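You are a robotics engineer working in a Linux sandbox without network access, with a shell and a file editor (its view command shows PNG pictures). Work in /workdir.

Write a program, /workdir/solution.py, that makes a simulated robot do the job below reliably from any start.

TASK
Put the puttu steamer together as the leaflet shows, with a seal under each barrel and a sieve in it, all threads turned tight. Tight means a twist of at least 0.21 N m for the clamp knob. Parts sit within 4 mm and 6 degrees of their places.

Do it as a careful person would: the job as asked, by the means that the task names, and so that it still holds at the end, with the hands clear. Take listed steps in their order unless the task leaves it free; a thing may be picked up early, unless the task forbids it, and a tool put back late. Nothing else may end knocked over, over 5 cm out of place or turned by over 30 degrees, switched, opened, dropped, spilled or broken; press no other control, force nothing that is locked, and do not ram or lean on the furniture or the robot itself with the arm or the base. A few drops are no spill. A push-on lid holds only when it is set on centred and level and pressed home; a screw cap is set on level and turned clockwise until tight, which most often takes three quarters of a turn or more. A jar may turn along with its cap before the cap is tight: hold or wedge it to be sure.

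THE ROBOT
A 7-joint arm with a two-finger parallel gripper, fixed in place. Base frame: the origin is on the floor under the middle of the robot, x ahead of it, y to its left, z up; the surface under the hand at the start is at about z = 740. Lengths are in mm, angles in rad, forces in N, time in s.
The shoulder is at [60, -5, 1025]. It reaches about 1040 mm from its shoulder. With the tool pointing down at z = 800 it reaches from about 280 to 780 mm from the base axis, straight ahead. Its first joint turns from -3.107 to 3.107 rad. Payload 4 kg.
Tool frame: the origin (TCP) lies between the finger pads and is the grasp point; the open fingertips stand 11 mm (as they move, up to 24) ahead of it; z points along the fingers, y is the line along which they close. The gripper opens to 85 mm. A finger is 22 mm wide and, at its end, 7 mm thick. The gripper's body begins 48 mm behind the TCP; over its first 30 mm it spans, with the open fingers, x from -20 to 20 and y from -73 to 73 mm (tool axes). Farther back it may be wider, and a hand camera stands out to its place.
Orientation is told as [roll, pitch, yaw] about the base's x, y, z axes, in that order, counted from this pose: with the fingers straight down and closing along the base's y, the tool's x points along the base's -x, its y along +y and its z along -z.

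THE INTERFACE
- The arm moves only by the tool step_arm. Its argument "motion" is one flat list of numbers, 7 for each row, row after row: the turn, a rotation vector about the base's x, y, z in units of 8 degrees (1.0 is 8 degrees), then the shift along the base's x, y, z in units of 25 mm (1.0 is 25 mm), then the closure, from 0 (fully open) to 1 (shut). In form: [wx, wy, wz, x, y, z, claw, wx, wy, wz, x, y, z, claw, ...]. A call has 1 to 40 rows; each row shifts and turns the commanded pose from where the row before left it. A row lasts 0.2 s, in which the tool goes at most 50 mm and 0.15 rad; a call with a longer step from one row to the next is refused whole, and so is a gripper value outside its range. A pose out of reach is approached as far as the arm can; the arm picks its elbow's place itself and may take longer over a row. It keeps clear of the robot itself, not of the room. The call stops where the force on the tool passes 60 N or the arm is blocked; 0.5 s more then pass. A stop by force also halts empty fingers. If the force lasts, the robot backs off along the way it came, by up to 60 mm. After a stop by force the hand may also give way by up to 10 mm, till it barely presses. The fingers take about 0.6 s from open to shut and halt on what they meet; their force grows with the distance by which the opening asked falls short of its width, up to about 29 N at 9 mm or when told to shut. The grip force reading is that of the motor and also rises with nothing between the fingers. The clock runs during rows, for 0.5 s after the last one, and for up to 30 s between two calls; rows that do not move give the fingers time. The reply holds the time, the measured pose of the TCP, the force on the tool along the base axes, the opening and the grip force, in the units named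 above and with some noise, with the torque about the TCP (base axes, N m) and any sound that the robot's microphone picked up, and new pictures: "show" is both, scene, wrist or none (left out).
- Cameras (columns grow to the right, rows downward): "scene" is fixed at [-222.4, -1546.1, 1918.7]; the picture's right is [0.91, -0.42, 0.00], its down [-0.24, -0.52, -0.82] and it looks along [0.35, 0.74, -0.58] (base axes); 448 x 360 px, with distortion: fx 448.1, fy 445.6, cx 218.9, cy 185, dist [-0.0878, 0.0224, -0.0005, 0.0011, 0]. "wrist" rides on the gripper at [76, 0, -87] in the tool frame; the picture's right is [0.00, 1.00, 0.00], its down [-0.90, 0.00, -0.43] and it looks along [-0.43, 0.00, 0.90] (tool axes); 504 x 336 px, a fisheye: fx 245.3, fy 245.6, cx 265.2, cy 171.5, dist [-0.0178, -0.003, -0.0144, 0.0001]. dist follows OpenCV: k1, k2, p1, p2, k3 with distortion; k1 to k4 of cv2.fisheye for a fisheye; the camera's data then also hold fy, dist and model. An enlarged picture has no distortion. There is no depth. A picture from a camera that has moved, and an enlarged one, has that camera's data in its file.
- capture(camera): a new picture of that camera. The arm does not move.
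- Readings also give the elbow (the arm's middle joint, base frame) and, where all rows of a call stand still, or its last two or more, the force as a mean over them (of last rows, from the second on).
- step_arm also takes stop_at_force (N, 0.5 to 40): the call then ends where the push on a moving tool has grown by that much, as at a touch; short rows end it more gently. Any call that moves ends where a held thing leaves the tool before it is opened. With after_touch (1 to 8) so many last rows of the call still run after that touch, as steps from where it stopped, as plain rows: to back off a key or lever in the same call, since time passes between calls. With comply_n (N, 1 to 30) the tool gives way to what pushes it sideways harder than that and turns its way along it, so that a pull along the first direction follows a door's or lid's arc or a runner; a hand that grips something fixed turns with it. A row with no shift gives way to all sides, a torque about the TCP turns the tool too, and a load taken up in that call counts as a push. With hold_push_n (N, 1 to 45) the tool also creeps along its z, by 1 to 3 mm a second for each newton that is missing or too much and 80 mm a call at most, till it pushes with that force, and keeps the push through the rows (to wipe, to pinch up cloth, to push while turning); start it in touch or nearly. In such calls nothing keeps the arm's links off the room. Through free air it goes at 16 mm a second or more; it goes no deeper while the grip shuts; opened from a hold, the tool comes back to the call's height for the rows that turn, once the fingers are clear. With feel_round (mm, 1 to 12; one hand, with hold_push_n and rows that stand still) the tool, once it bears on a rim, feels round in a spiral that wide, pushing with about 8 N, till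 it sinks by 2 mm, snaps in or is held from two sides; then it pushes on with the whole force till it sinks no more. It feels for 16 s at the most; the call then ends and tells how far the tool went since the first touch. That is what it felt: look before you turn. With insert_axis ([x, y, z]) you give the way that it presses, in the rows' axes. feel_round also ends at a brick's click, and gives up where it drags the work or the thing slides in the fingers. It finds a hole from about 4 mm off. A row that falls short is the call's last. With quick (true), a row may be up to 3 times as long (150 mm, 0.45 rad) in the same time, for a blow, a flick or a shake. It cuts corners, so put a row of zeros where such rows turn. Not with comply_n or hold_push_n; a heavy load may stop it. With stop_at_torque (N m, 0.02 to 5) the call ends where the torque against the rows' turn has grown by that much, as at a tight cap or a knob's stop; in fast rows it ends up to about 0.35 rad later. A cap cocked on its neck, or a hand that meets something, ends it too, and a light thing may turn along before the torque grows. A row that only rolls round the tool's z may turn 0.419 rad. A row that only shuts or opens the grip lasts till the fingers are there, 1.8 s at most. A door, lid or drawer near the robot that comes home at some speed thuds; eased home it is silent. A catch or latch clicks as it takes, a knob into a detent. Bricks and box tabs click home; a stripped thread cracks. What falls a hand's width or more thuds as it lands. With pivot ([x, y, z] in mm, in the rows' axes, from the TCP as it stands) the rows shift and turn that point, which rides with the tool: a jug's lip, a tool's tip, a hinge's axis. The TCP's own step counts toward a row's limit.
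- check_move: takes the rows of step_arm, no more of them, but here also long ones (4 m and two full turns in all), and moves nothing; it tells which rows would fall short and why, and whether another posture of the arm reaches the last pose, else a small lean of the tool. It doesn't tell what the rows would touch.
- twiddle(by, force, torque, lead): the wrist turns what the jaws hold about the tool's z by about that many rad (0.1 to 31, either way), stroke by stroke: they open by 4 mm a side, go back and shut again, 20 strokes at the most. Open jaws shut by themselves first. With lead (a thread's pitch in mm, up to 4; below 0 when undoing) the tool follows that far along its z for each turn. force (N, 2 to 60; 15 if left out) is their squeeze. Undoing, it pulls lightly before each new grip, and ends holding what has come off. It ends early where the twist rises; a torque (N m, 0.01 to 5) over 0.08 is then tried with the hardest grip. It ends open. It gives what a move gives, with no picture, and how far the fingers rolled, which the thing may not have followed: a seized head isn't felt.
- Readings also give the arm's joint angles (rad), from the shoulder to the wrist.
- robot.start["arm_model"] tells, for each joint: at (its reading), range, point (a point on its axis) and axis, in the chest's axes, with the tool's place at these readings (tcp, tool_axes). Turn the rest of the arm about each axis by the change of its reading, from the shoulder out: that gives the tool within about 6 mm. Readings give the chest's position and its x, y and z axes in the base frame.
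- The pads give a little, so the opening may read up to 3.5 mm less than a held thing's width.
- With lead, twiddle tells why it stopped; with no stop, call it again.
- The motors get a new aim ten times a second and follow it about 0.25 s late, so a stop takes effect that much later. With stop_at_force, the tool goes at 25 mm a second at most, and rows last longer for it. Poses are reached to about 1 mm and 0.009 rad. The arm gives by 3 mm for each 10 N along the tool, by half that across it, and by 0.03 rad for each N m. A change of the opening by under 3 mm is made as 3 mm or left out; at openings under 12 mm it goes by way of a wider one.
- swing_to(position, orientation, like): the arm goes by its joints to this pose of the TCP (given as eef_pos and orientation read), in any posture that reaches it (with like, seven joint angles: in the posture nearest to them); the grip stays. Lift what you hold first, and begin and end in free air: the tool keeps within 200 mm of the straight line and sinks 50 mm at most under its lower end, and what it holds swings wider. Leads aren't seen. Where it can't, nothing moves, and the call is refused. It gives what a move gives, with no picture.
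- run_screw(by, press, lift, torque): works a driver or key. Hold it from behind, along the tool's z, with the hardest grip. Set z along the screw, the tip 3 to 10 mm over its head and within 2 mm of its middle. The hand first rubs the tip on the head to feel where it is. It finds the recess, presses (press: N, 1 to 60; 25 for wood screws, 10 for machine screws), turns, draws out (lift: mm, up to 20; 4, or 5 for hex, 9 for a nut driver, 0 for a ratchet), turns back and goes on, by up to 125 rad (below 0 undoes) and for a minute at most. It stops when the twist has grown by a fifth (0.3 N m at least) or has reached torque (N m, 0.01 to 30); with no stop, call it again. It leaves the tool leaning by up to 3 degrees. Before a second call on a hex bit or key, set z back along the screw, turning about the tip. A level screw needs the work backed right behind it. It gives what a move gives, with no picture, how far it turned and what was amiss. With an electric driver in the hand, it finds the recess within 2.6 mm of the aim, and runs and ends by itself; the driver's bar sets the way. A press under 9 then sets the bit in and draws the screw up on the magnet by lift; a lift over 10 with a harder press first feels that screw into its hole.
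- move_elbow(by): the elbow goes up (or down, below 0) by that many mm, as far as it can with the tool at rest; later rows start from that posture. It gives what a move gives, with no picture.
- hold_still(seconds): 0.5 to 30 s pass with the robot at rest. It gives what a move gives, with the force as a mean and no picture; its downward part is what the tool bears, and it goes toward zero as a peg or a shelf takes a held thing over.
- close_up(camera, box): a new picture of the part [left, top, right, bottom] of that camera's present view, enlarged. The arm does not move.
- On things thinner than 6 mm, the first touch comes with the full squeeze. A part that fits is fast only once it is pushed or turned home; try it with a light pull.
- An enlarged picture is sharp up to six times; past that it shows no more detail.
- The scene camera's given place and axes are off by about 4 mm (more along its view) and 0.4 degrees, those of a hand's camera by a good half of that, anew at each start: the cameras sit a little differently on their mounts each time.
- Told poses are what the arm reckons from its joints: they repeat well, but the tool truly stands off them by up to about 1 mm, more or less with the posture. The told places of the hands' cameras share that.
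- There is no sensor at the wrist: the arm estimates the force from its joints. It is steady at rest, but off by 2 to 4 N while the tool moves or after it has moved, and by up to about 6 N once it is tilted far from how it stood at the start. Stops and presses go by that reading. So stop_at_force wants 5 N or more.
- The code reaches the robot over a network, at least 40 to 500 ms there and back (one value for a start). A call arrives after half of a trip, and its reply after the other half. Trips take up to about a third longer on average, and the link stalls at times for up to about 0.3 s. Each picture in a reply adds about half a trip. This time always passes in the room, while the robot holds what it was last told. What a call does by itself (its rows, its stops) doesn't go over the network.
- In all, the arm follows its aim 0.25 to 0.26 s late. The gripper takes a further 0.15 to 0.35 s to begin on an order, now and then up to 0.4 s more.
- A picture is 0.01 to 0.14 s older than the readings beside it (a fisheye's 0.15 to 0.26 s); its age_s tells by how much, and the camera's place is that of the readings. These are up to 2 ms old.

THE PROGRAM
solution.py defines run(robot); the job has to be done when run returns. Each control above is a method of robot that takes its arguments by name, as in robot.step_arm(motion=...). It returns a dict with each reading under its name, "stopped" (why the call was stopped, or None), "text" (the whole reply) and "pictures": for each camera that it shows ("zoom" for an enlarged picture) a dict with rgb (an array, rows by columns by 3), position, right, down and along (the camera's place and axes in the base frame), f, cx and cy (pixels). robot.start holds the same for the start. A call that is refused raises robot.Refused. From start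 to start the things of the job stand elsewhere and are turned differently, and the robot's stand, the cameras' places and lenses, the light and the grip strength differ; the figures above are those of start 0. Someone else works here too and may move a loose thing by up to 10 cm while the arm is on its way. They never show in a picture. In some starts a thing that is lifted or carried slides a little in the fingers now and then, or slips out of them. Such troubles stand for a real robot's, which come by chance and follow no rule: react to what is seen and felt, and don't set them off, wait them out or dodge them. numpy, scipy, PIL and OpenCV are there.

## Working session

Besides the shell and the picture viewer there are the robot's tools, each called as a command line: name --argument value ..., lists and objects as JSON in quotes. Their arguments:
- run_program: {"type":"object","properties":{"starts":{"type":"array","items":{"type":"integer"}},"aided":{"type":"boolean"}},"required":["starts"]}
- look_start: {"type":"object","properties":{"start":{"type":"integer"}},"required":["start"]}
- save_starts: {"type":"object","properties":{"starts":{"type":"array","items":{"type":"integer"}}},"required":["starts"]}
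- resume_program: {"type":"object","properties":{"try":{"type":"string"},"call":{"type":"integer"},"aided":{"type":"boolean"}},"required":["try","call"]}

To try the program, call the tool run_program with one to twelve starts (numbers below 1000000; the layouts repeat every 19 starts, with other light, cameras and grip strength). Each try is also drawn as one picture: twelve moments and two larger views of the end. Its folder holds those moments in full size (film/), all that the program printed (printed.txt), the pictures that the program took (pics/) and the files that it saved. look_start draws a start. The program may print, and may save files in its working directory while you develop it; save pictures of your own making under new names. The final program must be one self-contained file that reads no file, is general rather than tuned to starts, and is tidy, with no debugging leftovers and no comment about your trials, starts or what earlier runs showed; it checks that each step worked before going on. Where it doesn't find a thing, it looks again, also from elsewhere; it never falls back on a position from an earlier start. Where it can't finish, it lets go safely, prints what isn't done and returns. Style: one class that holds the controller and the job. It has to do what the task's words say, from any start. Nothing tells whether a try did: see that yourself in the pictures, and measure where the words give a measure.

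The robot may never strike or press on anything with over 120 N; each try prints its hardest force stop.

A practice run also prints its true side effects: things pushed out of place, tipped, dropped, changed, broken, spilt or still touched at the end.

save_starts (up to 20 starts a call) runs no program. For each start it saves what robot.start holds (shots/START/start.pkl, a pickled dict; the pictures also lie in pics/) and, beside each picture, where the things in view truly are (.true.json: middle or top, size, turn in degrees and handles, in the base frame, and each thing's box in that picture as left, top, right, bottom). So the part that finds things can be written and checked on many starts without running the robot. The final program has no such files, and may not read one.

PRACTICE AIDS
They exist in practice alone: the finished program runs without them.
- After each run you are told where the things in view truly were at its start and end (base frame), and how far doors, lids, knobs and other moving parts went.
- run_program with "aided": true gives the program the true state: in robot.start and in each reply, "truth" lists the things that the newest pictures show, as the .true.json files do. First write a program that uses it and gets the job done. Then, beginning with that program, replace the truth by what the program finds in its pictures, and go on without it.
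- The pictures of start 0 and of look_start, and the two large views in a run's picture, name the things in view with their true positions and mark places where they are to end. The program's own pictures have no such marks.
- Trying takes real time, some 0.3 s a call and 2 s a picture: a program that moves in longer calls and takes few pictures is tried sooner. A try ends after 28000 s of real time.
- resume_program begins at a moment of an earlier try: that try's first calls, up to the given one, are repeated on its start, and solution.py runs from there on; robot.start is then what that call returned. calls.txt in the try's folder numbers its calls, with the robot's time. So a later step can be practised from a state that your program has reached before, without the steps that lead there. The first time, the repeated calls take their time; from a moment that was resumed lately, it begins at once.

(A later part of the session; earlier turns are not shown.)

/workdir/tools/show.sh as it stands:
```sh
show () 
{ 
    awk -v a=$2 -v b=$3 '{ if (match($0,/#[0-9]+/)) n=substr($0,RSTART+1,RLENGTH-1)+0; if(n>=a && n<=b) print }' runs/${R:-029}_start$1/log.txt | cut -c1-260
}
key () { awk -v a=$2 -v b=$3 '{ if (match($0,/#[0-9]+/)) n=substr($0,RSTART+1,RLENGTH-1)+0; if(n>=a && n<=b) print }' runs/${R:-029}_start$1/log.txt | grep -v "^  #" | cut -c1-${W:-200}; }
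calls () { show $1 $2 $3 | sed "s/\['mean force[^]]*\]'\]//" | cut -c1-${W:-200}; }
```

run_program --starts '[1,2,3,4,8,10,12,15,17,18]' --aided true

```text
start 1: the program ran to its end; ended at 733 s after 359 calls; force stops 0; side effects: none; picture: runs/037_start1/film.png
truly, at the start (base frame, mm): boiler gasket middle [653.0, -386.0, 744.0], turned -94.0 degrees; nozzle deck middle [576.0, 155.0, 755.0], turned -90.0 degrees; vent weight middle [346.0, -12.0, 756.0], turned 92.0 degrees; nozzle seal middle [410.0, 64.0, 744.0], turned -76.0 degrees; puttu barrel middle [434.0, 352.0, 808.0], turned -34.0 degrees; barrel sieve middle [359.0, -559.0, 792.0], turned 108.0 degrees; barrel lid middle [484.0, -690.0, 756.0], turned -139.0 degrees; nozzle seal middle [394.0, 180.0, 744.0], turned -98.0 degrees; puttu barrel middle [821.0, 240.0, 808.0], turned -49.0 degrees; barrel sieve middle [545.0, -568.0, 792.0], turned 115.0 degrees; barrel lid middle [459.0, -493.0, 756.0], turned -69.0 degrees; nozzle seal middle [394.0, 261.0, 744.0], turned -96.0 degrees; puttu barrel middle [493.0, 439.0, 808.0], turned 6.0 degrees; barrel sieve middle [697.0, -573.0, 792.0], turned 155.0 degrees; barrel lid middle [349.0, -664.0, 756.0], turned 110.0 degrees; clamp knob middle [385.0, -294.0, 751.0], turned 73.0 degrees
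truly, at the end (base frame, mm): boiler gasket middle [550.0, -120.0, 819.0], turned -136.0 degrees; nozzle deck middle [558.0, -108.0, 839.0], turned 149.0 degrees; vent weight middle [650.0, 148.0, 756.0], turned -161.0 degrees; nozzle seal middle [410.0, 64.0, 744.0], turned -76.0 degrees; puttu barrel middle [434.0, 352.0, 808.0], turned -34.0 degrees; barrel sieve middle [359.0, -559.0, 792.0], turned 108.0 degrees; barrel lid middle [484.0, -690.0, 756.0], turned -139.0 degrees; nozzle seal middle [394.0, 180.0, 744.0], turned -98.0 degrees; puttu barrel middle [821.0, 240.0, 808.0], turned -49.0 degrees; barrel sieve middle [545.0, -568.0, 792.0], turned 115.0 degrees; barrel lid middle [459.0, -493.0, 756.0], turned -69.0 degrees; nozzle seal middle [394.0, 261.0, 744.0], turned -96.0 degrees; puttu barrel middle [493.0, 439.0, 808.0], turned 6.0 degrees; barrel sieve middle [697.0, -573.0, 792.0], turned 155.0 degrees; barrel lid middle [349.0, -664.0, 756.0], turned 110.0 degrees; clamp knob middle [436.0, -119.0, 840.0], turned -18.0 degrees
(forced) the weight left the fingers
the weight had to be set upright
swing_to was refused: it found no way there; nothing moved
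swing_to was refused: it found no way there; nothing moved
swing_to was refused: it found no way there; nothing moved
swing_to was refused: it found no way there; nothing moved
swing_to was refused: it found no way there; nothing moved
swing_to was refused: it found no way there; nothing moved
swing_to was refused: it found no way there; nothing moved
swing_to was refused: it found no way there; nothing moved
no way on after 10 tries
swing_to was refused: it found no way there; nothing moved
not done: 3 x seal, 3 x lid, 3 x sieve, 1 x weight, 3 x barrel

start 2: the program ran to its end; ended at 2657 s after 1194 calls; force stops 0; side effects: pt sieve1 on the floor; picture: runs/037_start2/film.png
truly, at the start (base frame, mm): boiler gasket middle [140.0, -604.0, 744.0], turned -134.0 degrees; nozzle deck middle [520.0, -185.0, 755.0], turned -135.0 degrees; vent weight middle [510.0, -378.0, 756.0], turned -10.0 degrees; nozzle seal middle [220.0, -182.0, 744.0], turned -156.0 degrees; puttu barrel middle [742.0, -275.0, 808.0], turned 22.0 degrees; barrel sieve middle [-90.0, -651.0, 792.0], turned -169.0 degrees; barrel lid middle [-31.0, -563.0, 756.0], turned -132.0 degrees; nozzle seal middle [321.0, -139.0, 744.0], turned -173.0 degrees; puttu barrel middle [683.0, -39.0, 808.0], turned -143.0 degrees; barrel sieve middle [74.0, -443.0, 792.0], turned -5.0 degrees; barrel lid middle [120.0, -819.0, 756.0], turned -12.0 degrees; nozzle seal middle [530.0, 56.0, 744.0], turned -60.0 degrees; puttu barrel middle [648.0, -382.0, 808.0], turned 37.0 degrees; barrel sieve middle [238.0, -758.0, 792.0], turned -60.0 degrees; barrel lid middle [-56.0, -771.0, 756.0], turned -76.0 degrees; clamp knob middle [-116.0, -533.0, 751.0], turned 173.0 degrees
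truly, at the end (base frame, mm): boiler gasket middle [303.0, -403.0, 819.0], turned -155.0 degrees; nozzle deck middle [316.0, -400.0, 839.0], turned 105.0 degrees; vent weight middle [303.0, -405.0, 852.0], turned -153.0 degrees; nozzle seal middle [252.0, -419.0, 832.0], turned -127.0 degrees; puttu barrel middle [317.0, -351.0, 904.0], turned -9.0 degrees; barrel sieve middle [251.0, -417.0, 911.0], turned -130.0 degrees; barrel lid middle [-31.0, -563.0, 756.0], turned -132.0 degrees; nozzle seal middle [342.0, -441.0, 832.0], turned 159.0 degrees; puttu barrel middle [251.0, -417.0, 904.0], turned 156.0 degrees; barrel sieve middle [0.0, -315.0, 14.0], turned 3.0 degrees; barrel lid middle [120.0, -819.0, 756.0], turned -12.0 degrees; nozzle seal middle [317.0, -352.0, 832.0], turned -122.0 degrees; puttu barrel middle [342.0, -441.0, 904.0], turned 13.0 degrees; barrel sieve middle [341.0, -441.0, 911.0], turned -44.0 degrees; barrel lid middle [-56.0, -771.0, 756.0], turned -76.0 degrees; clamp knob middle [413.0, -374.0, 840.0], turned 105.0 degrees
(forced) the weight left the fingers
the weight had to be set upright
the weight had to be set upright
(forced) the sieve left the fingers
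the sieve had to be set upright
(forced) the sieve left the fingers
no sieve is to be seen
no sieve is to be seen
no sieve is to be seen
no sieve is to be seen
no sieve is to be seen
no sieve is to be seen
no sieve is to be seen
no sieve is to be seen
no way on after 10 tries
not done: 3 x lid, 1 x sieve

start 3: the program ran to its end; ended at 1530 s after 750 calls; force stops 0; side effects: none; picture: runs/037_start3/film.png
truly, at the start (base frame, mm): boiler gasket middle [174.0, -608.0, 744.0], turned 133.0 degrees; nozzle deck middle [714.0, -258.0, 755.0], turned 137.0 degrees; vent weight middle [258.0, -298.0, 756.0], turned -141.0 degrees; nozzle seal middle [364.0, -149.0, 744.0], turned 74.0 degrees; puttu barrel middle [525.0, -72.0, 808.0], turned 174.0 degrees; barrel sieve middle [14.0, -691.0, 792.0], turned -32.0 degrees; barrel lid middle [103.0, -469.0, 756.0], turned -125.0 degrees; nozzle seal middle [595.0, 13.0, 744.0], turned 30.0 degrees; puttu barrel middle [815.0, -36.0, 808.0], turned -108.0 degrees; barrel sieve middle [141.0, -875.0, 792.0], turned 89.0 degrees; barrel lid middle [-159.0, -699.0, 756.0], turned 58.0 degrees; nozzle seal middle [469.0, -210.0, 744.0], turned 22.0 degrees; puttu barrel middle [686.0, 57.0, 808.0], turned 53.0 degrees; barrel sieve middle [324.0, -842.0, 792.0], turned 7.0 degrees; barrel lid middle [-75.0, -653.0, 756.0], turned 21.0 degrees; clamp knob middle [29.0, -563.0, 751.0], turned -138.0 degrees
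truly, at the end (base frame, mm): boiler gasket middle [374.0, -402.0, 819.0], turned -160.0 degrees; nozzle deck middle [388.0, -399.0, 839.0], turned 105.0 degrees; vent weight middle [375.0, -402.0, 852.0], turned -64.0 degrees; nozzle seal middle [323.0, -415.0, 832.0], turned 79.0 degrees; puttu barrel middle [322.0, -416.0, 904.0], turned 125.0 degrees; barrel lid middle [322.0, -416.0, 975.0], turned -98.0 degrees; nozzle seal middle [390.0, -350.0, 832.0], turned -43.0 degrees; puttu barrel middle [388.0, -350.0, 904.0], turned -152.0 degrees; barrel lid middle [389.0, -350.0, 975.0], turned 118.0 degrees; nozzle seal middle [414.0, -440.0, 832.0], turned 0.0 degrees; puttu barrel middle [413.0, -440.0, 904.0], turned -2.0 degrees; barrel lid middle [413.0, -441.0, 975.0], turned 72.0 degrees; clamp knob middle [484.0, -373.0, 840.0], turned 153.0 degrees; clamp knob middle [344.0, -512.0, 840.0], turned 77.0 degrees; clamp knob middle [293.0, -322.0, 840.0], turned -76.0 degrees; puttu boiler middle [365.0, -394.0, 792.0], turned -135.0 degrees
the deck is not where it was
(forced) the knob left the fingers
(forced) the weight left the fingers
the weight had to be set upright
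(forced) the barrel left the fingers
(forced) the lid left the fingers
the steamer is put together

start 4: the program ran to its end; ended at 1932 s after 882 calls; force stops 0; side effects: none; picture: runs/037_start4/film.png
truly, at the start (base frame, mm): boiler gasket middle [577.0, -329.0, 744.0], turned 172.0 degrees; nozzle deck middle [560.0, 191.0, 755.0], turned -91.0 degrees; vent weight middle [371.0, 212.0, 756.0], turned 160.0 degrees; nozzle seal middle [369.0, 137.0, 744.0], turned 163.0 degrees; puttu barrel middle [479.0, 375.0, 808.0], turned -70.0 degrees; barrel sieve middle [537.0, -533.0, 792.0], turned -80.0 degrees; barrel lid middle [381.0, -296.0, 756.0], turned 68.0 degrees; nozzle seal middle [388.0, 290.0, 744.0], turned 167.0 degrees; puttu barrel middle [593.0, 441.0, 808.0], turned 10.0 degrees; barrel sieve middle [452.0, -609.0, 792.0], turned -9.0 degrees; barrel lid middle [602.0, -628.0, 756.0], turned 87.0 degrees; nozzle seal middle [373.0, 449.0, 744.0], turned -66.0 degrees; puttu barrel middle [763.0, 327.0, 808.0], turned 39.0 degrees; barrel sieve middle [672.0, -494.0, 792.0], turned 45.0 degrees; barrel lid middle [371.0, -626.0, 756.0], turned 82.0 degrees; clamp knob middle [345.0, -464.0, 751.0], turned -9.0 degrees
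truly, at the end (base frame, mm): boiler gasket middle [549.0, -68.0, 819.0], turned -118.0 degrees; nozzle deck middle [536.0, -69.0, 839.0], turned -91.0 degrees; vent weight middle [550.0, -68.0, 852.0], turned 95.0 degrees; nozzle seal middle [522.0, -115.0, 832.0], turned 161.0 degrees; puttu barrel middle [521.0, -115.0, 904.0], turned -125.0 degrees; barrel lid middle [521.0, -115.0, 975.0], turned 96.0 degrees; nozzle seal middle [604.0, -69.0, 832.0], turned 95.0 degrees; puttu barrel middle [603.0, -70.0, 904.0], turned -38.0 degrees; barrel lid middle [522.0, -21.0, 975.0], turned 133.0 degrees; nozzle seal middle [524.0, -21.0, 832.0], turned -124.0 degrees; puttu barrel middle [523.0, -21.0, 904.0], turned 12.0 degrees; barrel lid middle [603.0, -70.0, 975.0], turned 139.0 degrees; clamp knob middle [606.0, -168.0, 840.0], turned -98.0 degrees; clamp knob middle [435.0, -69.0, 840.0], turned -70.0 degrees; clamp knob middle [607.0, 29.0, 840.0], turned 38.0 degrees; puttu boiler middle [537.0, -69.0, 792.0], turned -90.0 degrees
(forced) the knob left the fingers
the hand met something on its way to the knob
the knob had to be set upright
the knob is not where it was
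the knob had to be set upright
(forced) the barrel left the fingers
(forced) the sieve left the fingers
the sieve had to be set upright
(forced) the lid left the fingers
the steamer is put together

start 8: the program ran to its end; ended at 1458 s after 726 calls; force stops 0; side effects: none; picture: runs/037_start8/film.png
truly, at the start (base frame, mm): boiler gasket middle [508.0, -284.0, 744.0], turned -86.0 degrees; nozzle deck middle [493.0, 245.0, 755.0], turned -90.0 degrees; vent weight middle [241.0, 186.0, 756.0], turned -46.0 degrees; nozzle seal middle [268.0, 112.0, 744.0], turned 106.0 degrees; puttu barrel middle [331.0, 383.0, 808.0], turned -85.0 degrees; barrel sieve middle [602.0, -524.0, 792.0], turned -108.0 degrees; barrel lid middle [380.0, -463.0, 756.0], turned 41.0 degrees; nozzle seal middle [306.0, 204.0, 744.0], turned -79.0 degrees; puttu barrel middle [519.0, 540.0, 808.0], turned -133.0 degrees; barrel sieve middle [525.0, -442.0, 792.0], turned 37.0 degrees; barrel lid middle [279.0, -544.0, 756.0], turned -173.0 degrees; nozzle seal middle [336.0, 520.0, 744.0], turned -166.0 degrees; puttu barrel middle [524.0, 423.0, 808.0], turned 9.0 degrees; barrel sieve middle [762.0, -405.0, 792.0], turned 45.0 degrees; barrel lid middle [488.0, -571.0, 756.0], turned 6.0 degrees; clamp knob middle [265.0, -154.0, 751.0], turned -78.0 degrees
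truly, at the end (base frame, mm): boiler gasket middle [449.0, -22.0, 819.0], turned -10.0 degrees; nozzle deck middle [435.0, -21.0, 839.0], turned -90.0 degrees; vent weight middle [449.0, -22.0, 852.0], turned -56.0 degrees; nozzle seal middle [422.0, -69.0, 832.0], turned 59.0 degrees; puttu barrel middle [421.0, 25.0, 904.0], turned -140.0 degrees; barrel lid middle [421.0, -68.0, 975.0], turned 90.0 degrees; nozzle seal middle [504.0, -21.0, 832.0], turned -124.0 degrees; puttu barrel middle [502.0, -21.0, 904.0], turned 174.0 degrees; barrel lid middle [503.0, -21.0, 975.0], turned -108.0 degrees; nozzle seal middle [422.0, 26.0, 832.0], turned 135.0 degrees; puttu barrel middle [422.0, -68.0, 904.0], turned -45.0 degrees; barrel lid middle [422.0, 25.0, 975.0], turned 62.0 degrees; clamp knob middle [505.0, -120.0, 840.0], turned 174.0 degrees; clamp knob middle [506.0, 77.0, 840.0], turned 63.0 degrees; clamp knob middle [335.0, -21.0, 840.0], turned -7.0 degrees; puttu boiler middle [437.0, -21.0, 792.0], turned -90.0 degrees
(forced) the weight left the fingers
the weight had to be set upright
(forced) the barrel left the fingers
the barrel had to be set upright
(forced) the lid left the fingers
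the steamer is put together

start 10: the program ran to its end; ended at 806 s after 405 calls; force stops 0; side effects: none; picture: runs/037_start10/film.png
truly, at the start (base frame, mm): boiler gasket middle [490.0, -371.0, 744.0], turned -94.0 degrees; nozzle deck middle [465.0, 158.0, 755.0], turned -89.0 degrees; vent weight middle [222.0, -229.0, 756.0], turned 80.0 degrees; nozzle seal middle [289.0, 67.0, 744.0], turned -17.0 degrees; puttu barrel middle [667.0, 352.0, 808.0], turned -179.0 degrees; barrel sieve middle [741.0, -438.0, 792.0], turned -82.0 degrees; barrel lid middle [334.0, -440.0, 756.0], turned 148.0 degrees; nozzle seal middle [267.0, 191.0, 744.0], turned -14.0 degrees; puttu barrel middle [399.0, 361.0, 808.0], turned 84.0 degrees; barrel sieve middle [654.0, -628.0, 792.0], turned 135.0 degrees; barrel lid middle [259.0, -648.0, 756.0], turned -20.0 degrees; nozzle seal middle [273.0, 316.0, 744.0], turned 13.0 degrees; puttu barrel middle [632.0, -20.0, 808.0], turned 122.0 degrees; barrel sieve middle [541.0, -561.0, 792.0], turned 54.0 degrees; barrel lid middle [378.0, -629.0, 756.0], turned -14.0 degrees; clamp knob middle [306.0, -541.0, 751.0], turned -67.0 degrees
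truly, at the end (base frame, mm): nozzle deck middle [458.0, -109.0, 839.0], turned 151.0 degrees; vent weight middle [222.0, -229.0, 756.0], turned 80.0 degrees; nozzle seal middle [289.0, 67.0, 744.0], turned -17.0 degrees; puttu barrel middle [667.0, 352.0, 808.0], turned -179.0 degrees; barrel sieve middle [741.0, -438.0, 792.0], turned -82.0 degrees; barrel lid middle [334.0, -440.0, 756.0], turned 148.0 degrees; nozzle seal middle [267.0, 191.0, 744.0], turned -14.0 degrees; puttu barrel middle [399.0, 361.0, 808.0], turned 84.0 degrees; barrel sieve middle [654.0, -628.0, 792.0], turned 135.0 degrees; barrel lid middle [259.0, -648.0, 756.0], turned -20.0 degrees; nozzle seal middle [273.0, 316.0, 744.0], turned 13.0 degrees; puttu barrel middle [632.0, -20.0, 808.0], turned 122.0 degrees; barrel sieve middle [541.0, -561.0, 792.0], turned 54.0 degrees; barrel lid middle [378.0, -629.0, 756.0], turned -14.0 degrees; clamp knob middle [306.0, -541.0, 751.0], turned -67.0 degrees; clamp knob middle [405.0, -547.0, 751.0], turned -138.0 degrees
(forced) the knob left the fingers
the fingers met something on their way to the knob
the fingers met something on their way to the knob
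the fingers met something on their way to the knob
the fingers met something on their way to the knob
the fingers met something on their way to the knob
the fingers met something on their way to the knob
the fingers met something on their way to the knob
the fingers met something on their way to the knob
the fingers met something on their way to the knob
no way on after 10 tries
not done: 3 x seal, 3 x lid, 3 x sieve, 1 x weight, 3 x knob, 3 x barrel, tightening the knobs

start 12: the program ran to its end; ended at 2100 s after 1057 calls; force stops 0; side effects: none; picture: runs/037_start12/film.png
truly, at the start (base frame, mm): boiler gasket middle [181.0, -604.0, 744.0], turned -145.0 degrees; nozzle deck middle [642.0, -230.0, 755.0], turned -135.0 degrees; vent weight middle [453.0, -165.0, 756.0], turned 15.0 degrees; nozzle seal middle [511.0, -123.0, 744.0], turned -65.0 degrees; puttu barrel middle [623.0, 76.0, 808.0], turned -127.0 degrees; barrel sieve middle [75.0, -849.0, 792.0], turned -128.0 degrees; barrel lid middle [53.0, -495.0, 756.0], turned -165.0 degrees; nozzle seal middle [392.0, -101.0, 744.0], turned 47.0 degrees; puttu barrel middle [726.0, 49.0, 808.0], turned -155.0 degrees; barrel sieve middle [170.0, -840.0, 792.0], turned 16.0 degrees; barrel lid middle [-62.0, -551.0, 756.0], turned -79.0 degrees; nozzle seal middle [576.0, -37.0, 744.0], turned 96.0 degrees; puttu barrel middle [877.0, -174.0, 808.0], turned -108.0 degrees; barrel sieve middle [-27.0, -631.0, 792.0], turned -36.0 degrees; barrel lid middle [7.0, -726.0, 756.0], turned -67.0 degrees; clamp knob middle [110.0, -382.0, 751.0], turned 111.0 degrees
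truly, at the end (base frame, mm): boiler gasket middle [375.0, -403.0, 819.0], turned -75.0 degrees; nozzle deck middle [366.0, -394.0, 839.0], turned -135.0 degrees; vent weight middle [453.0, -165.0, 756.0], turned 15.0 degrees; nozzle seal middle [511.0, -123.0, 744.0], turned -65.0 degrees; puttu barrel middle [623.0, 76.0, 808.0], turned -127.0 degrees; barrel sieve middle [75.0, -849.0, 792.0], turned -128.0 degrees; barrel lid middle [53.0, -495.0, 756.0], turned -165.0 degrees; nozzle seal middle [392.0, -101.0, 744.0], turned 47.0 degrees; puttu barrel middle [726.0, 49.0, 808.0], turned -155.0 degrees; barrel sieve middle [170.0, -840.0, 792.0], turned 16.0 degrees; barrel lid middle [-62.0, -551.0, 756.0], turned -79.0 degrees; nozzle seal middle [576.0, -37.0, 744.0], turned 96.0 degrees; puttu barrel middle [877.0, -174.0, 808.0], turned -108.0 degrees; barrel sieve middle [-27.0, -631.0, 792.0], turned -36.0 degrees; barrel lid middle [7.0, -726.0, 756.0], turned -67.0 degrees; clamp knob middle [294.0, -322.0, 840.0], turned 1.0 degrees
(forced) the knob left the fingers
the knob had to be set upright
(forced) the knob left the fingers
the knob had to be set upright
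the knob had to be set upright
the knob had to be set upright
the knob had to be set upright
(forced) the knob left the fingers
the knob is not where it was
the knob is not where it was
the knob is not where it was
the knob is not where it was
the knob is not where it was
the knob is not where it was
the knob is not where it was
no way on after 10 tries
not done: 3 x seal, 3 x lid, 3 x sieve, 1 x weight, 1 x knob, 3 x barrel, tightening the knobs

start 15: the program ran to its end; ended at 1482 s after 738 calls; force stops 0; side effects: none; picture: runs/037_start15/film.png
truly, at the start (base frame, mm): boiler gasket middle [242.0, -625.0, 744.0], turned -138.0 degrees; nozzle deck middle [623.0, -263.0, 755.0], turned -135.0 degrees; vent weight middle [299.0, -280.0, 756.0], turned -30.0 degrees; nozzle seal middle [468.0, -183.0, 744.0], turned -18.0 degrees; puttu barrel middle [743.0, 17.0, 808.0], turned -65.0 degrees; barrel sieve middle [158.0, -821.0, 792.0], turned -145.0 degrees; barrel lid middle [31.0, -657.0, 756.0], turned -156.0 degrees; nozzle seal middle [526.0, -86.0, 744.0], turned 79.0 degrees; puttu barrel middle [688.0, -94.0, 808.0], turned 160.0 degrees; barrel sieve middle [13.0, -814.0, 792.0], turned -99.0 degrees; barrel lid middle [-27.0, -580.0, 756.0], turned -141.0 degrees; nozzle seal middle [609.0, 29.0, 744.0], turned 29.0 degrees; puttu barrel middle [870.0, -198.0, 808.0], turned 55.0 degrees; barrel sieve middle [331.0, -743.0, 792.0], turned -91.0 degrees; barrel lid middle [-129.0, -652.0, 756.0], turned 102.0 degrees; clamp knob middle [190.0, -368.0, 751.0], turned 127.0 degrees
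truly, at the end (base frame, mm): nozzle deck middle [399.0, -428.0, 839.0], turned -135.0 degrees; vent weight middle [401.0, -416.0, 839.0], turned -156.0 degrees; nozzle seal middle [468.0, -183.0, 744.0], turned -18.0 degrees; puttu barrel middle [743.0, 17.0, 808.0], turned -65.0 degrees; barrel sieve middle [158.0, -821.0, 792.0], turned -145.0 degrees; barrel lid middle [31.0, -657.0, 756.0], turned -156.0 degrees; nozzle seal middle [526.0, -86.0, 744.0], turned 79.0 degrees; puttu barrel middle [688.0, -94.0, 808.0], turned 160.0 degrees; barrel sieve middle [13.0, -814.0, 792.0], turned -99.0 degrees; barrel lid middle [-27.0, -580.0, 756.0], turned -141.0 degrees; nozzle seal middle [609.0, 29.0, 744.0], turned 29.0 degrees; puttu barrel middle [870.0, -198.0, 808.0], turned 55.0 degrees; barrel sieve middle [331.0, -743.0, 792.0], turned -91.0 degrees; barrel lid middle [-129.0, -652.0, 756.0], turned 102.0 degrees; clamp knob middle [327.0, -357.0, 840.0], turned 21.0 degrees; clamp knob middle [518.0, -408.0, 840.0], turned 8.0 degrees
(forced) the knob left the fingers
(forced) the weight left the fingers
no weight is to be seen
no weight is to be seen
no weight is to be seen
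no weight is to be seen
no weight is to be seen
no weight is to be seen
no weight is to be seen
no weight is to be seen
no weight is to be seen
no way on after 10 tries
not done: 3 x seal, 3 x lid, 3 x sieve, 1 x weight, 3 x barrel

start 17: the program ran to its end; ended at 1158 s after 560 calls; force stops 0; side effects: none; picture: runs/037_start17/film.png
truly, at the start (base frame, mm): boiler gasket middle [534.0, -453.0, 744.0], turned -87.0 degrees; nozzle deck middle [583.0, 100.0, 755.0], turned -91.0 degrees; vent weight middle [345.0, -112.0, 756.0], turned 158.0 degrees; nozzle seal middle [303.0, 19.0, 744.0], turned 73.0 degrees; puttu barrel middle [427.0, 365.0, 808.0], turned -38.0 degrees; barrel sieve middle [707.0, -552.0, 792.0], turned -158.0 degrees; barrel lid middle [340.0, -373.0, 756.0], turned 2.0 degrees; nozzle seal middle [417.0, 62.0, 744.0], turned -97.0 degrees; puttu barrel middle [416.0, 251.0, 808.0], turned -121.0 degrees; barrel sieve middle [571.0, -753.0, 792.0], turned 72.0 degrees; barrel lid middle [463.0, -712.0, 756.0], turned -175.0 degrees; nozzle seal middle [311.0, 210.0, 744.0], turned -87.0 degrees; puttu barrel middle [648.0, 286.0, 808.0], turned -27.0 degrees; barrel sieve middle [529.0, -594.0, 792.0], turned 85.0 degrees; barrel lid middle [361.0, -744.0, 756.0], turned 140.0 degrees; clamp knob middle [295.0, -290.0, 751.0], turned 110.0 degrees
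truly, at the end (base frame, mm): boiler gasket middle [500.0, -171.0, 819.0], turned -105.0 degrees; nozzle deck middle [507.0, -159.0, 839.0], turned 150.0 degrees; nozzle seal middle [473.0, -218.0, 832.0], turned 95.0 degrees; puttu barrel middle [554.0, -171.0, 904.0], turned -103.0 degrees; barrel lid middle [472.0, -218.0, 975.0], turned 49.0 degrees; nozzle seal middle [474.0, -124.0, 832.0], turned -123.0 degrees; puttu barrel middle [472.0, -217.0, 904.0], turned 176.0 degrees; barrel lid middle [474.0, -125.0, 975.0], turned -133.0 degrees; nozzle seal middle [554.0, -171.0, 832.0], turned -153.0 degrees; puttu barrel middle [473.0, -124.0, 904.0], turned -69.0 degrees; barrel lid middle [554.0, -172.0, 975.0], turned -167.0 degrees; clamp knob middle [386.0, -171.0, 840.0], turned 5.0 degrees; clamp knob middle [557.0, -73.0, 840.0], turned 97.0 degrees; clamp knob middle [556.0, -270.0, 840.0], turned 141.0 degrees; puttu boiler middle [488.0, -171.0, 792.0], turned -90.0 degrees
(forced) the lid left the fingers
(forced) the lid left the fingers
the steamer is put together

start 18: the program ran to its end; ended at 2537 s after 1131 calls; force stops 0; side effects: none; picture: runs/037_start18/film.png
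truly, at the start (base frame, mm): boiler gasket middle [533.0, -428.0, 744.0], turned -86.0 degrees; nozzle deck middle [475.0, 118.0, 755.0], turned -75.0 degrees; vent weight middle [259.0, 162.0, 756.0], turned -171.0 degrees; nozzle seal middle [289.0, 59.0, 744.0], turned -95.0 degrees; puttu barrel middle [380.0, 357.0, 808.0], turned 52.0 degrees; barrel sieve middle [554.0, -595.0, 792.0], turned 114.0 degrees; barrel lid middle [339.0, -385.0, 756.0], turned 30.0 degrees; nozzle seal middle [267.0, -43.0, 744.0], turned 14.0 degrees; puttu barrel middle [472.0, 373.0, 808.0], turned 139.0 degrees; barrel sieve middle [240.0, -619.0, 792.0], turned -167.0 degrees; barrel lid middle [454.0, -692.0, 756.0], turned 75.0 degrees; nozzle seal middle [255.0, 288.0, 744.0], turned 40.0 degrees; puttu barrel middle [695.0, 231.0, 808.0], turned 125.0 degrees; barrel sieve middle [731.0, -565.0, 792.0], turned 42.0 degrees; barrel lid middle [295.0, -762.0, 756.0], turned -85.0 degrees; clamp knob middle [257.0, -455.0, 751.0], turned -144.0 degrees
truly, at the end (base frame, mm): boiler gasket middle [449.0, -168.0, 819.0], turned -102.0 degrees; nozzle deck middle [456.0, -157.0, 839.0], turned 150.0 degrees; vent weight middle [449.0, -168.0, 852.0], turned -6.0 degrees; nozzle seal middle [503.0, -168.0, 832.0], turned -129.0 degrees; puttu barrel middle [422.0, -216.0, 904.0], turned -26.0 degrees; barrel lid middle [421.0, -215.0, 975.0], turned 53.0 degrees; nozzle seal middle [422.0, -215.0, 832.0], turned -33.0 degrees; puttu barrel middle [421.0, -122.0, 904.0], turned -158.0 degrees; barrel lid middle [503.0, -169.0, 975.0], turned 114.0 degrees; nozzle seal middle [422.0, -121.0, 832.0], turned -34.0 degrees; puttu barrel middle [502.0, -169.0, 904.0],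 turned 84.0 degrees; barrel lid middle [422.0, -122.0, 975.0], turned -31.0 degrees; clamp knob middle [334.0, -169.0, 840.0], turned 123.0 degrees; clamp knob middle [505.0, -70.0, 840.0], turned -40.0 degrees; clamp knob middle [506.0, -267.0, 840.0], turned -150.0 degrees; puttu boiler middle [436.0, -169.0, 792.0], turned -90.0 degrees
the deck is not where it was
the deck is not where it was
(forced) the knob left the fingers
the knob had to be set upright
the knob had to be set upright
the knob had to be set upright
the knob had to be set upright
(forced) the weight left the fingers
the weight had to be set upright
(forced) the barrel left the fingers
the barrel had to be set upright
(forced) the sieve left the fingers
the sieve had to be set upright
the sieve had to be set upright
the steamer is put together
```

```bash
cd /workdir; . tools/show.sh; R=037; for s in 1 2 3 4 8 10 12 15 17 18; do echo "== $s: $(grep -E '^DROP' runs/037_start$s/log.txt | cut -c6-70 | tr '\n' ';')"; done; W=250; echo; calls 1 318 336 | grep -v "^HELD" | tail -22
```

```text
== 1: ('weight', 0) #241 14 of 21 [ 530.  -106.4  914.5];
== 2: ('weight', 0) #247 13 of 21 [ 332.4 -392.6  914.4];('sieve', 0) #564 19 of 26 [ 225.7 -385.6 1103.3];('sieve', 2) #703 13 of 36 [ 172.7 -480.1 1013.2];
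== 3: ('knob', 2) #229 6 of 35 [ 113.9 -537.5  808.7];('weight', 0) #327 6 of 18 [ 290.8 -326.9  908.8];('barrel', 1) #504 5 of 43 [597.6  48.4 908.8];('lid', 1) #668 5 of 43 [ -53.9 -548.5  821.7];
== 4: ('knob', 0) #85 19 of 26 [428.9 -85.  886.7];('barrel', 1) #546 15 of 42 [546.2 209.1 909.7];('sieve', 2) #663 19 of 44 [ 501.8 -224.4  961.5];('lid', 1) #808 17 of 47 [ 431.6 -369.1  822.3];
== 8: ('weight', 0) #243 14 of 25 [399.1  68.3 914.2];('barrel', 0) #411 15 of 35 [433.9 132.8 971. ];('lid', 0) #625 8 of 38 [ 406.7 -340.6  821.5];
== 10: ('knob', 0) #87 9 of 17 [ 313.6 -124.7  888.4];
== 12: ('knob', 0) #81 12 of 15 [ 287.1 -315.9  894.9];('knob', 1) #222 18 of 21 [ 340.7 -502.8  895.4];('knob', 2) #600 19 of 22 [ 475.3 -367.4  894.7];
== 15: ('knob', 2) #185 6 of 31 [ 217.1 -516.2  847.5];('weight', 0) #275 17 of 20 [ 405.4 -429.7  917.8];
== 17: ('lid', 0) #423 13 of 27 [ 401.5 -277.5  987.3];('lid', 1) #481 10 of 51 [ 279.2 -540.3  824.5];
== 18: ('knob', 0) #143 17 of 20 [ 327.1 -164.2  895.1];('weight', 0) #534 13 of 31 [399.9  30.4 839.1];('barrel', 1) #721 11 of 39 [533.1 176.1 908.1];('sieve', 0) #860 5 of 40 [ 211.  -517.9  895.3];

NEWPLACE #318 vent weight [650. 148. 756.] 0
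  #318 t694.9 rows1  p[649.3, 148.0, 771.0] F[1.2, 0.1, 0.0] T-0.17 w35.5 j7 -0.41 e[407, 211, 1134] 
  #319 t696.5 rows5  p[626.1, 142.1, 777.6] F[1.2, 0.0, 0.8] T-0.13 w35.5 j7 -0.414 e[407, 212, 1133] 
SET_DOWN #319 t696.5 [  0.25 582.92 778.02   3.14   1.3    0.  ]
PRINT the weight had to be set upright
  #320 t697.5 rows1  p[625.8, 142.0, 777.7] F[0.2, -0.1, 1.0] T-0.07 w43.5 j7 -0.412 e[407, 212, 1132] 
  #321 t699.6 rows7  p[625.6, 141.7, 911.9] F[0.6, 0.5, -0.9] T-0.09 w43.5 j7 -0.386 e[332, 183, 1289] 
  #322 t700.8 rows3  p[625.6, 141.6, 911.6] F[0.5, 0.3, -1.2] T-0.1 w43.5 j7 -0.386 e[332, 183, 1288] 
  #323 t707.8 rows20  p[394.0, -46.2, 1113.0] F[0.0, 0.7, -0.9] T-0.11 w85.2 j7 0.419 e[19, 121, 1426] 
  #325 t709.0 rows2  p[394.0, -46.3, 1112.9] F[0.0, 0.9, -1.1] T-0.1 w85.2 j7 0.419 e[19, 121, 1426] 
PRINT swing_to was refused: it found no way there; nothing moved
  #327 t709.9 rows1  p[394.0, -46.3, 1112.9] F[-0.1, 0.7, -1.0] T-0.1 w85.2 j7 0.419 e[19, 121, 1426] 
  #328 t710.9 rows2  p[394.0, -46.3, 1112.9] F[-0.1, 0.8, -1.1] T-0.1 w85.2 j7 0.419 e[19, 121, 1426] 
  #329 t711.9 rows2  p[394.0, -46.3, 1112.9] F[-0.1, 0.9, -0.9] T-0.1 w85.2 j7 0.419 e[19, 121, 1426] 
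PRINT swing_to was refused: it found no way there; nothing moved
  #331 t712.8 rows1  p[394.0, -46.3, 1112.9] F[-0.1, 0.9, -1.0] T-0.11 w85.2 j7 0.419 e[19, 121, 1426] 
  #332 t713.8 rows2  p[394.0, -46.3, 1112.9] F[-0.2, 0.9, -0.9] T-0.09 w85.2 j7 0.419 e[19, 121, 1426] 
  #333 t714.8 rows2  p[394.0, -46.3, 1112.9] F[0.0, 1.0, -1.0] T-0.09 w85.2 j7 0.419 e[19, 121, 1426] 
PRINT swing_to was refused: it found no way there; nothing moved
  #335 t715.7 rows1  p[394.0, -46.3, 1112.9] F[-0.2, 1.0, -1.0] T-0.13 w85.2 j7 0.419 e[19, 121, 1426] 
  #336 t716.7 rows2  p[394.0, -46.3, 1112.9] F[-0.2, 1.0, -1.1] T-0.1 w85.2 j7 0.419 e[19, 121, 1426] 
```

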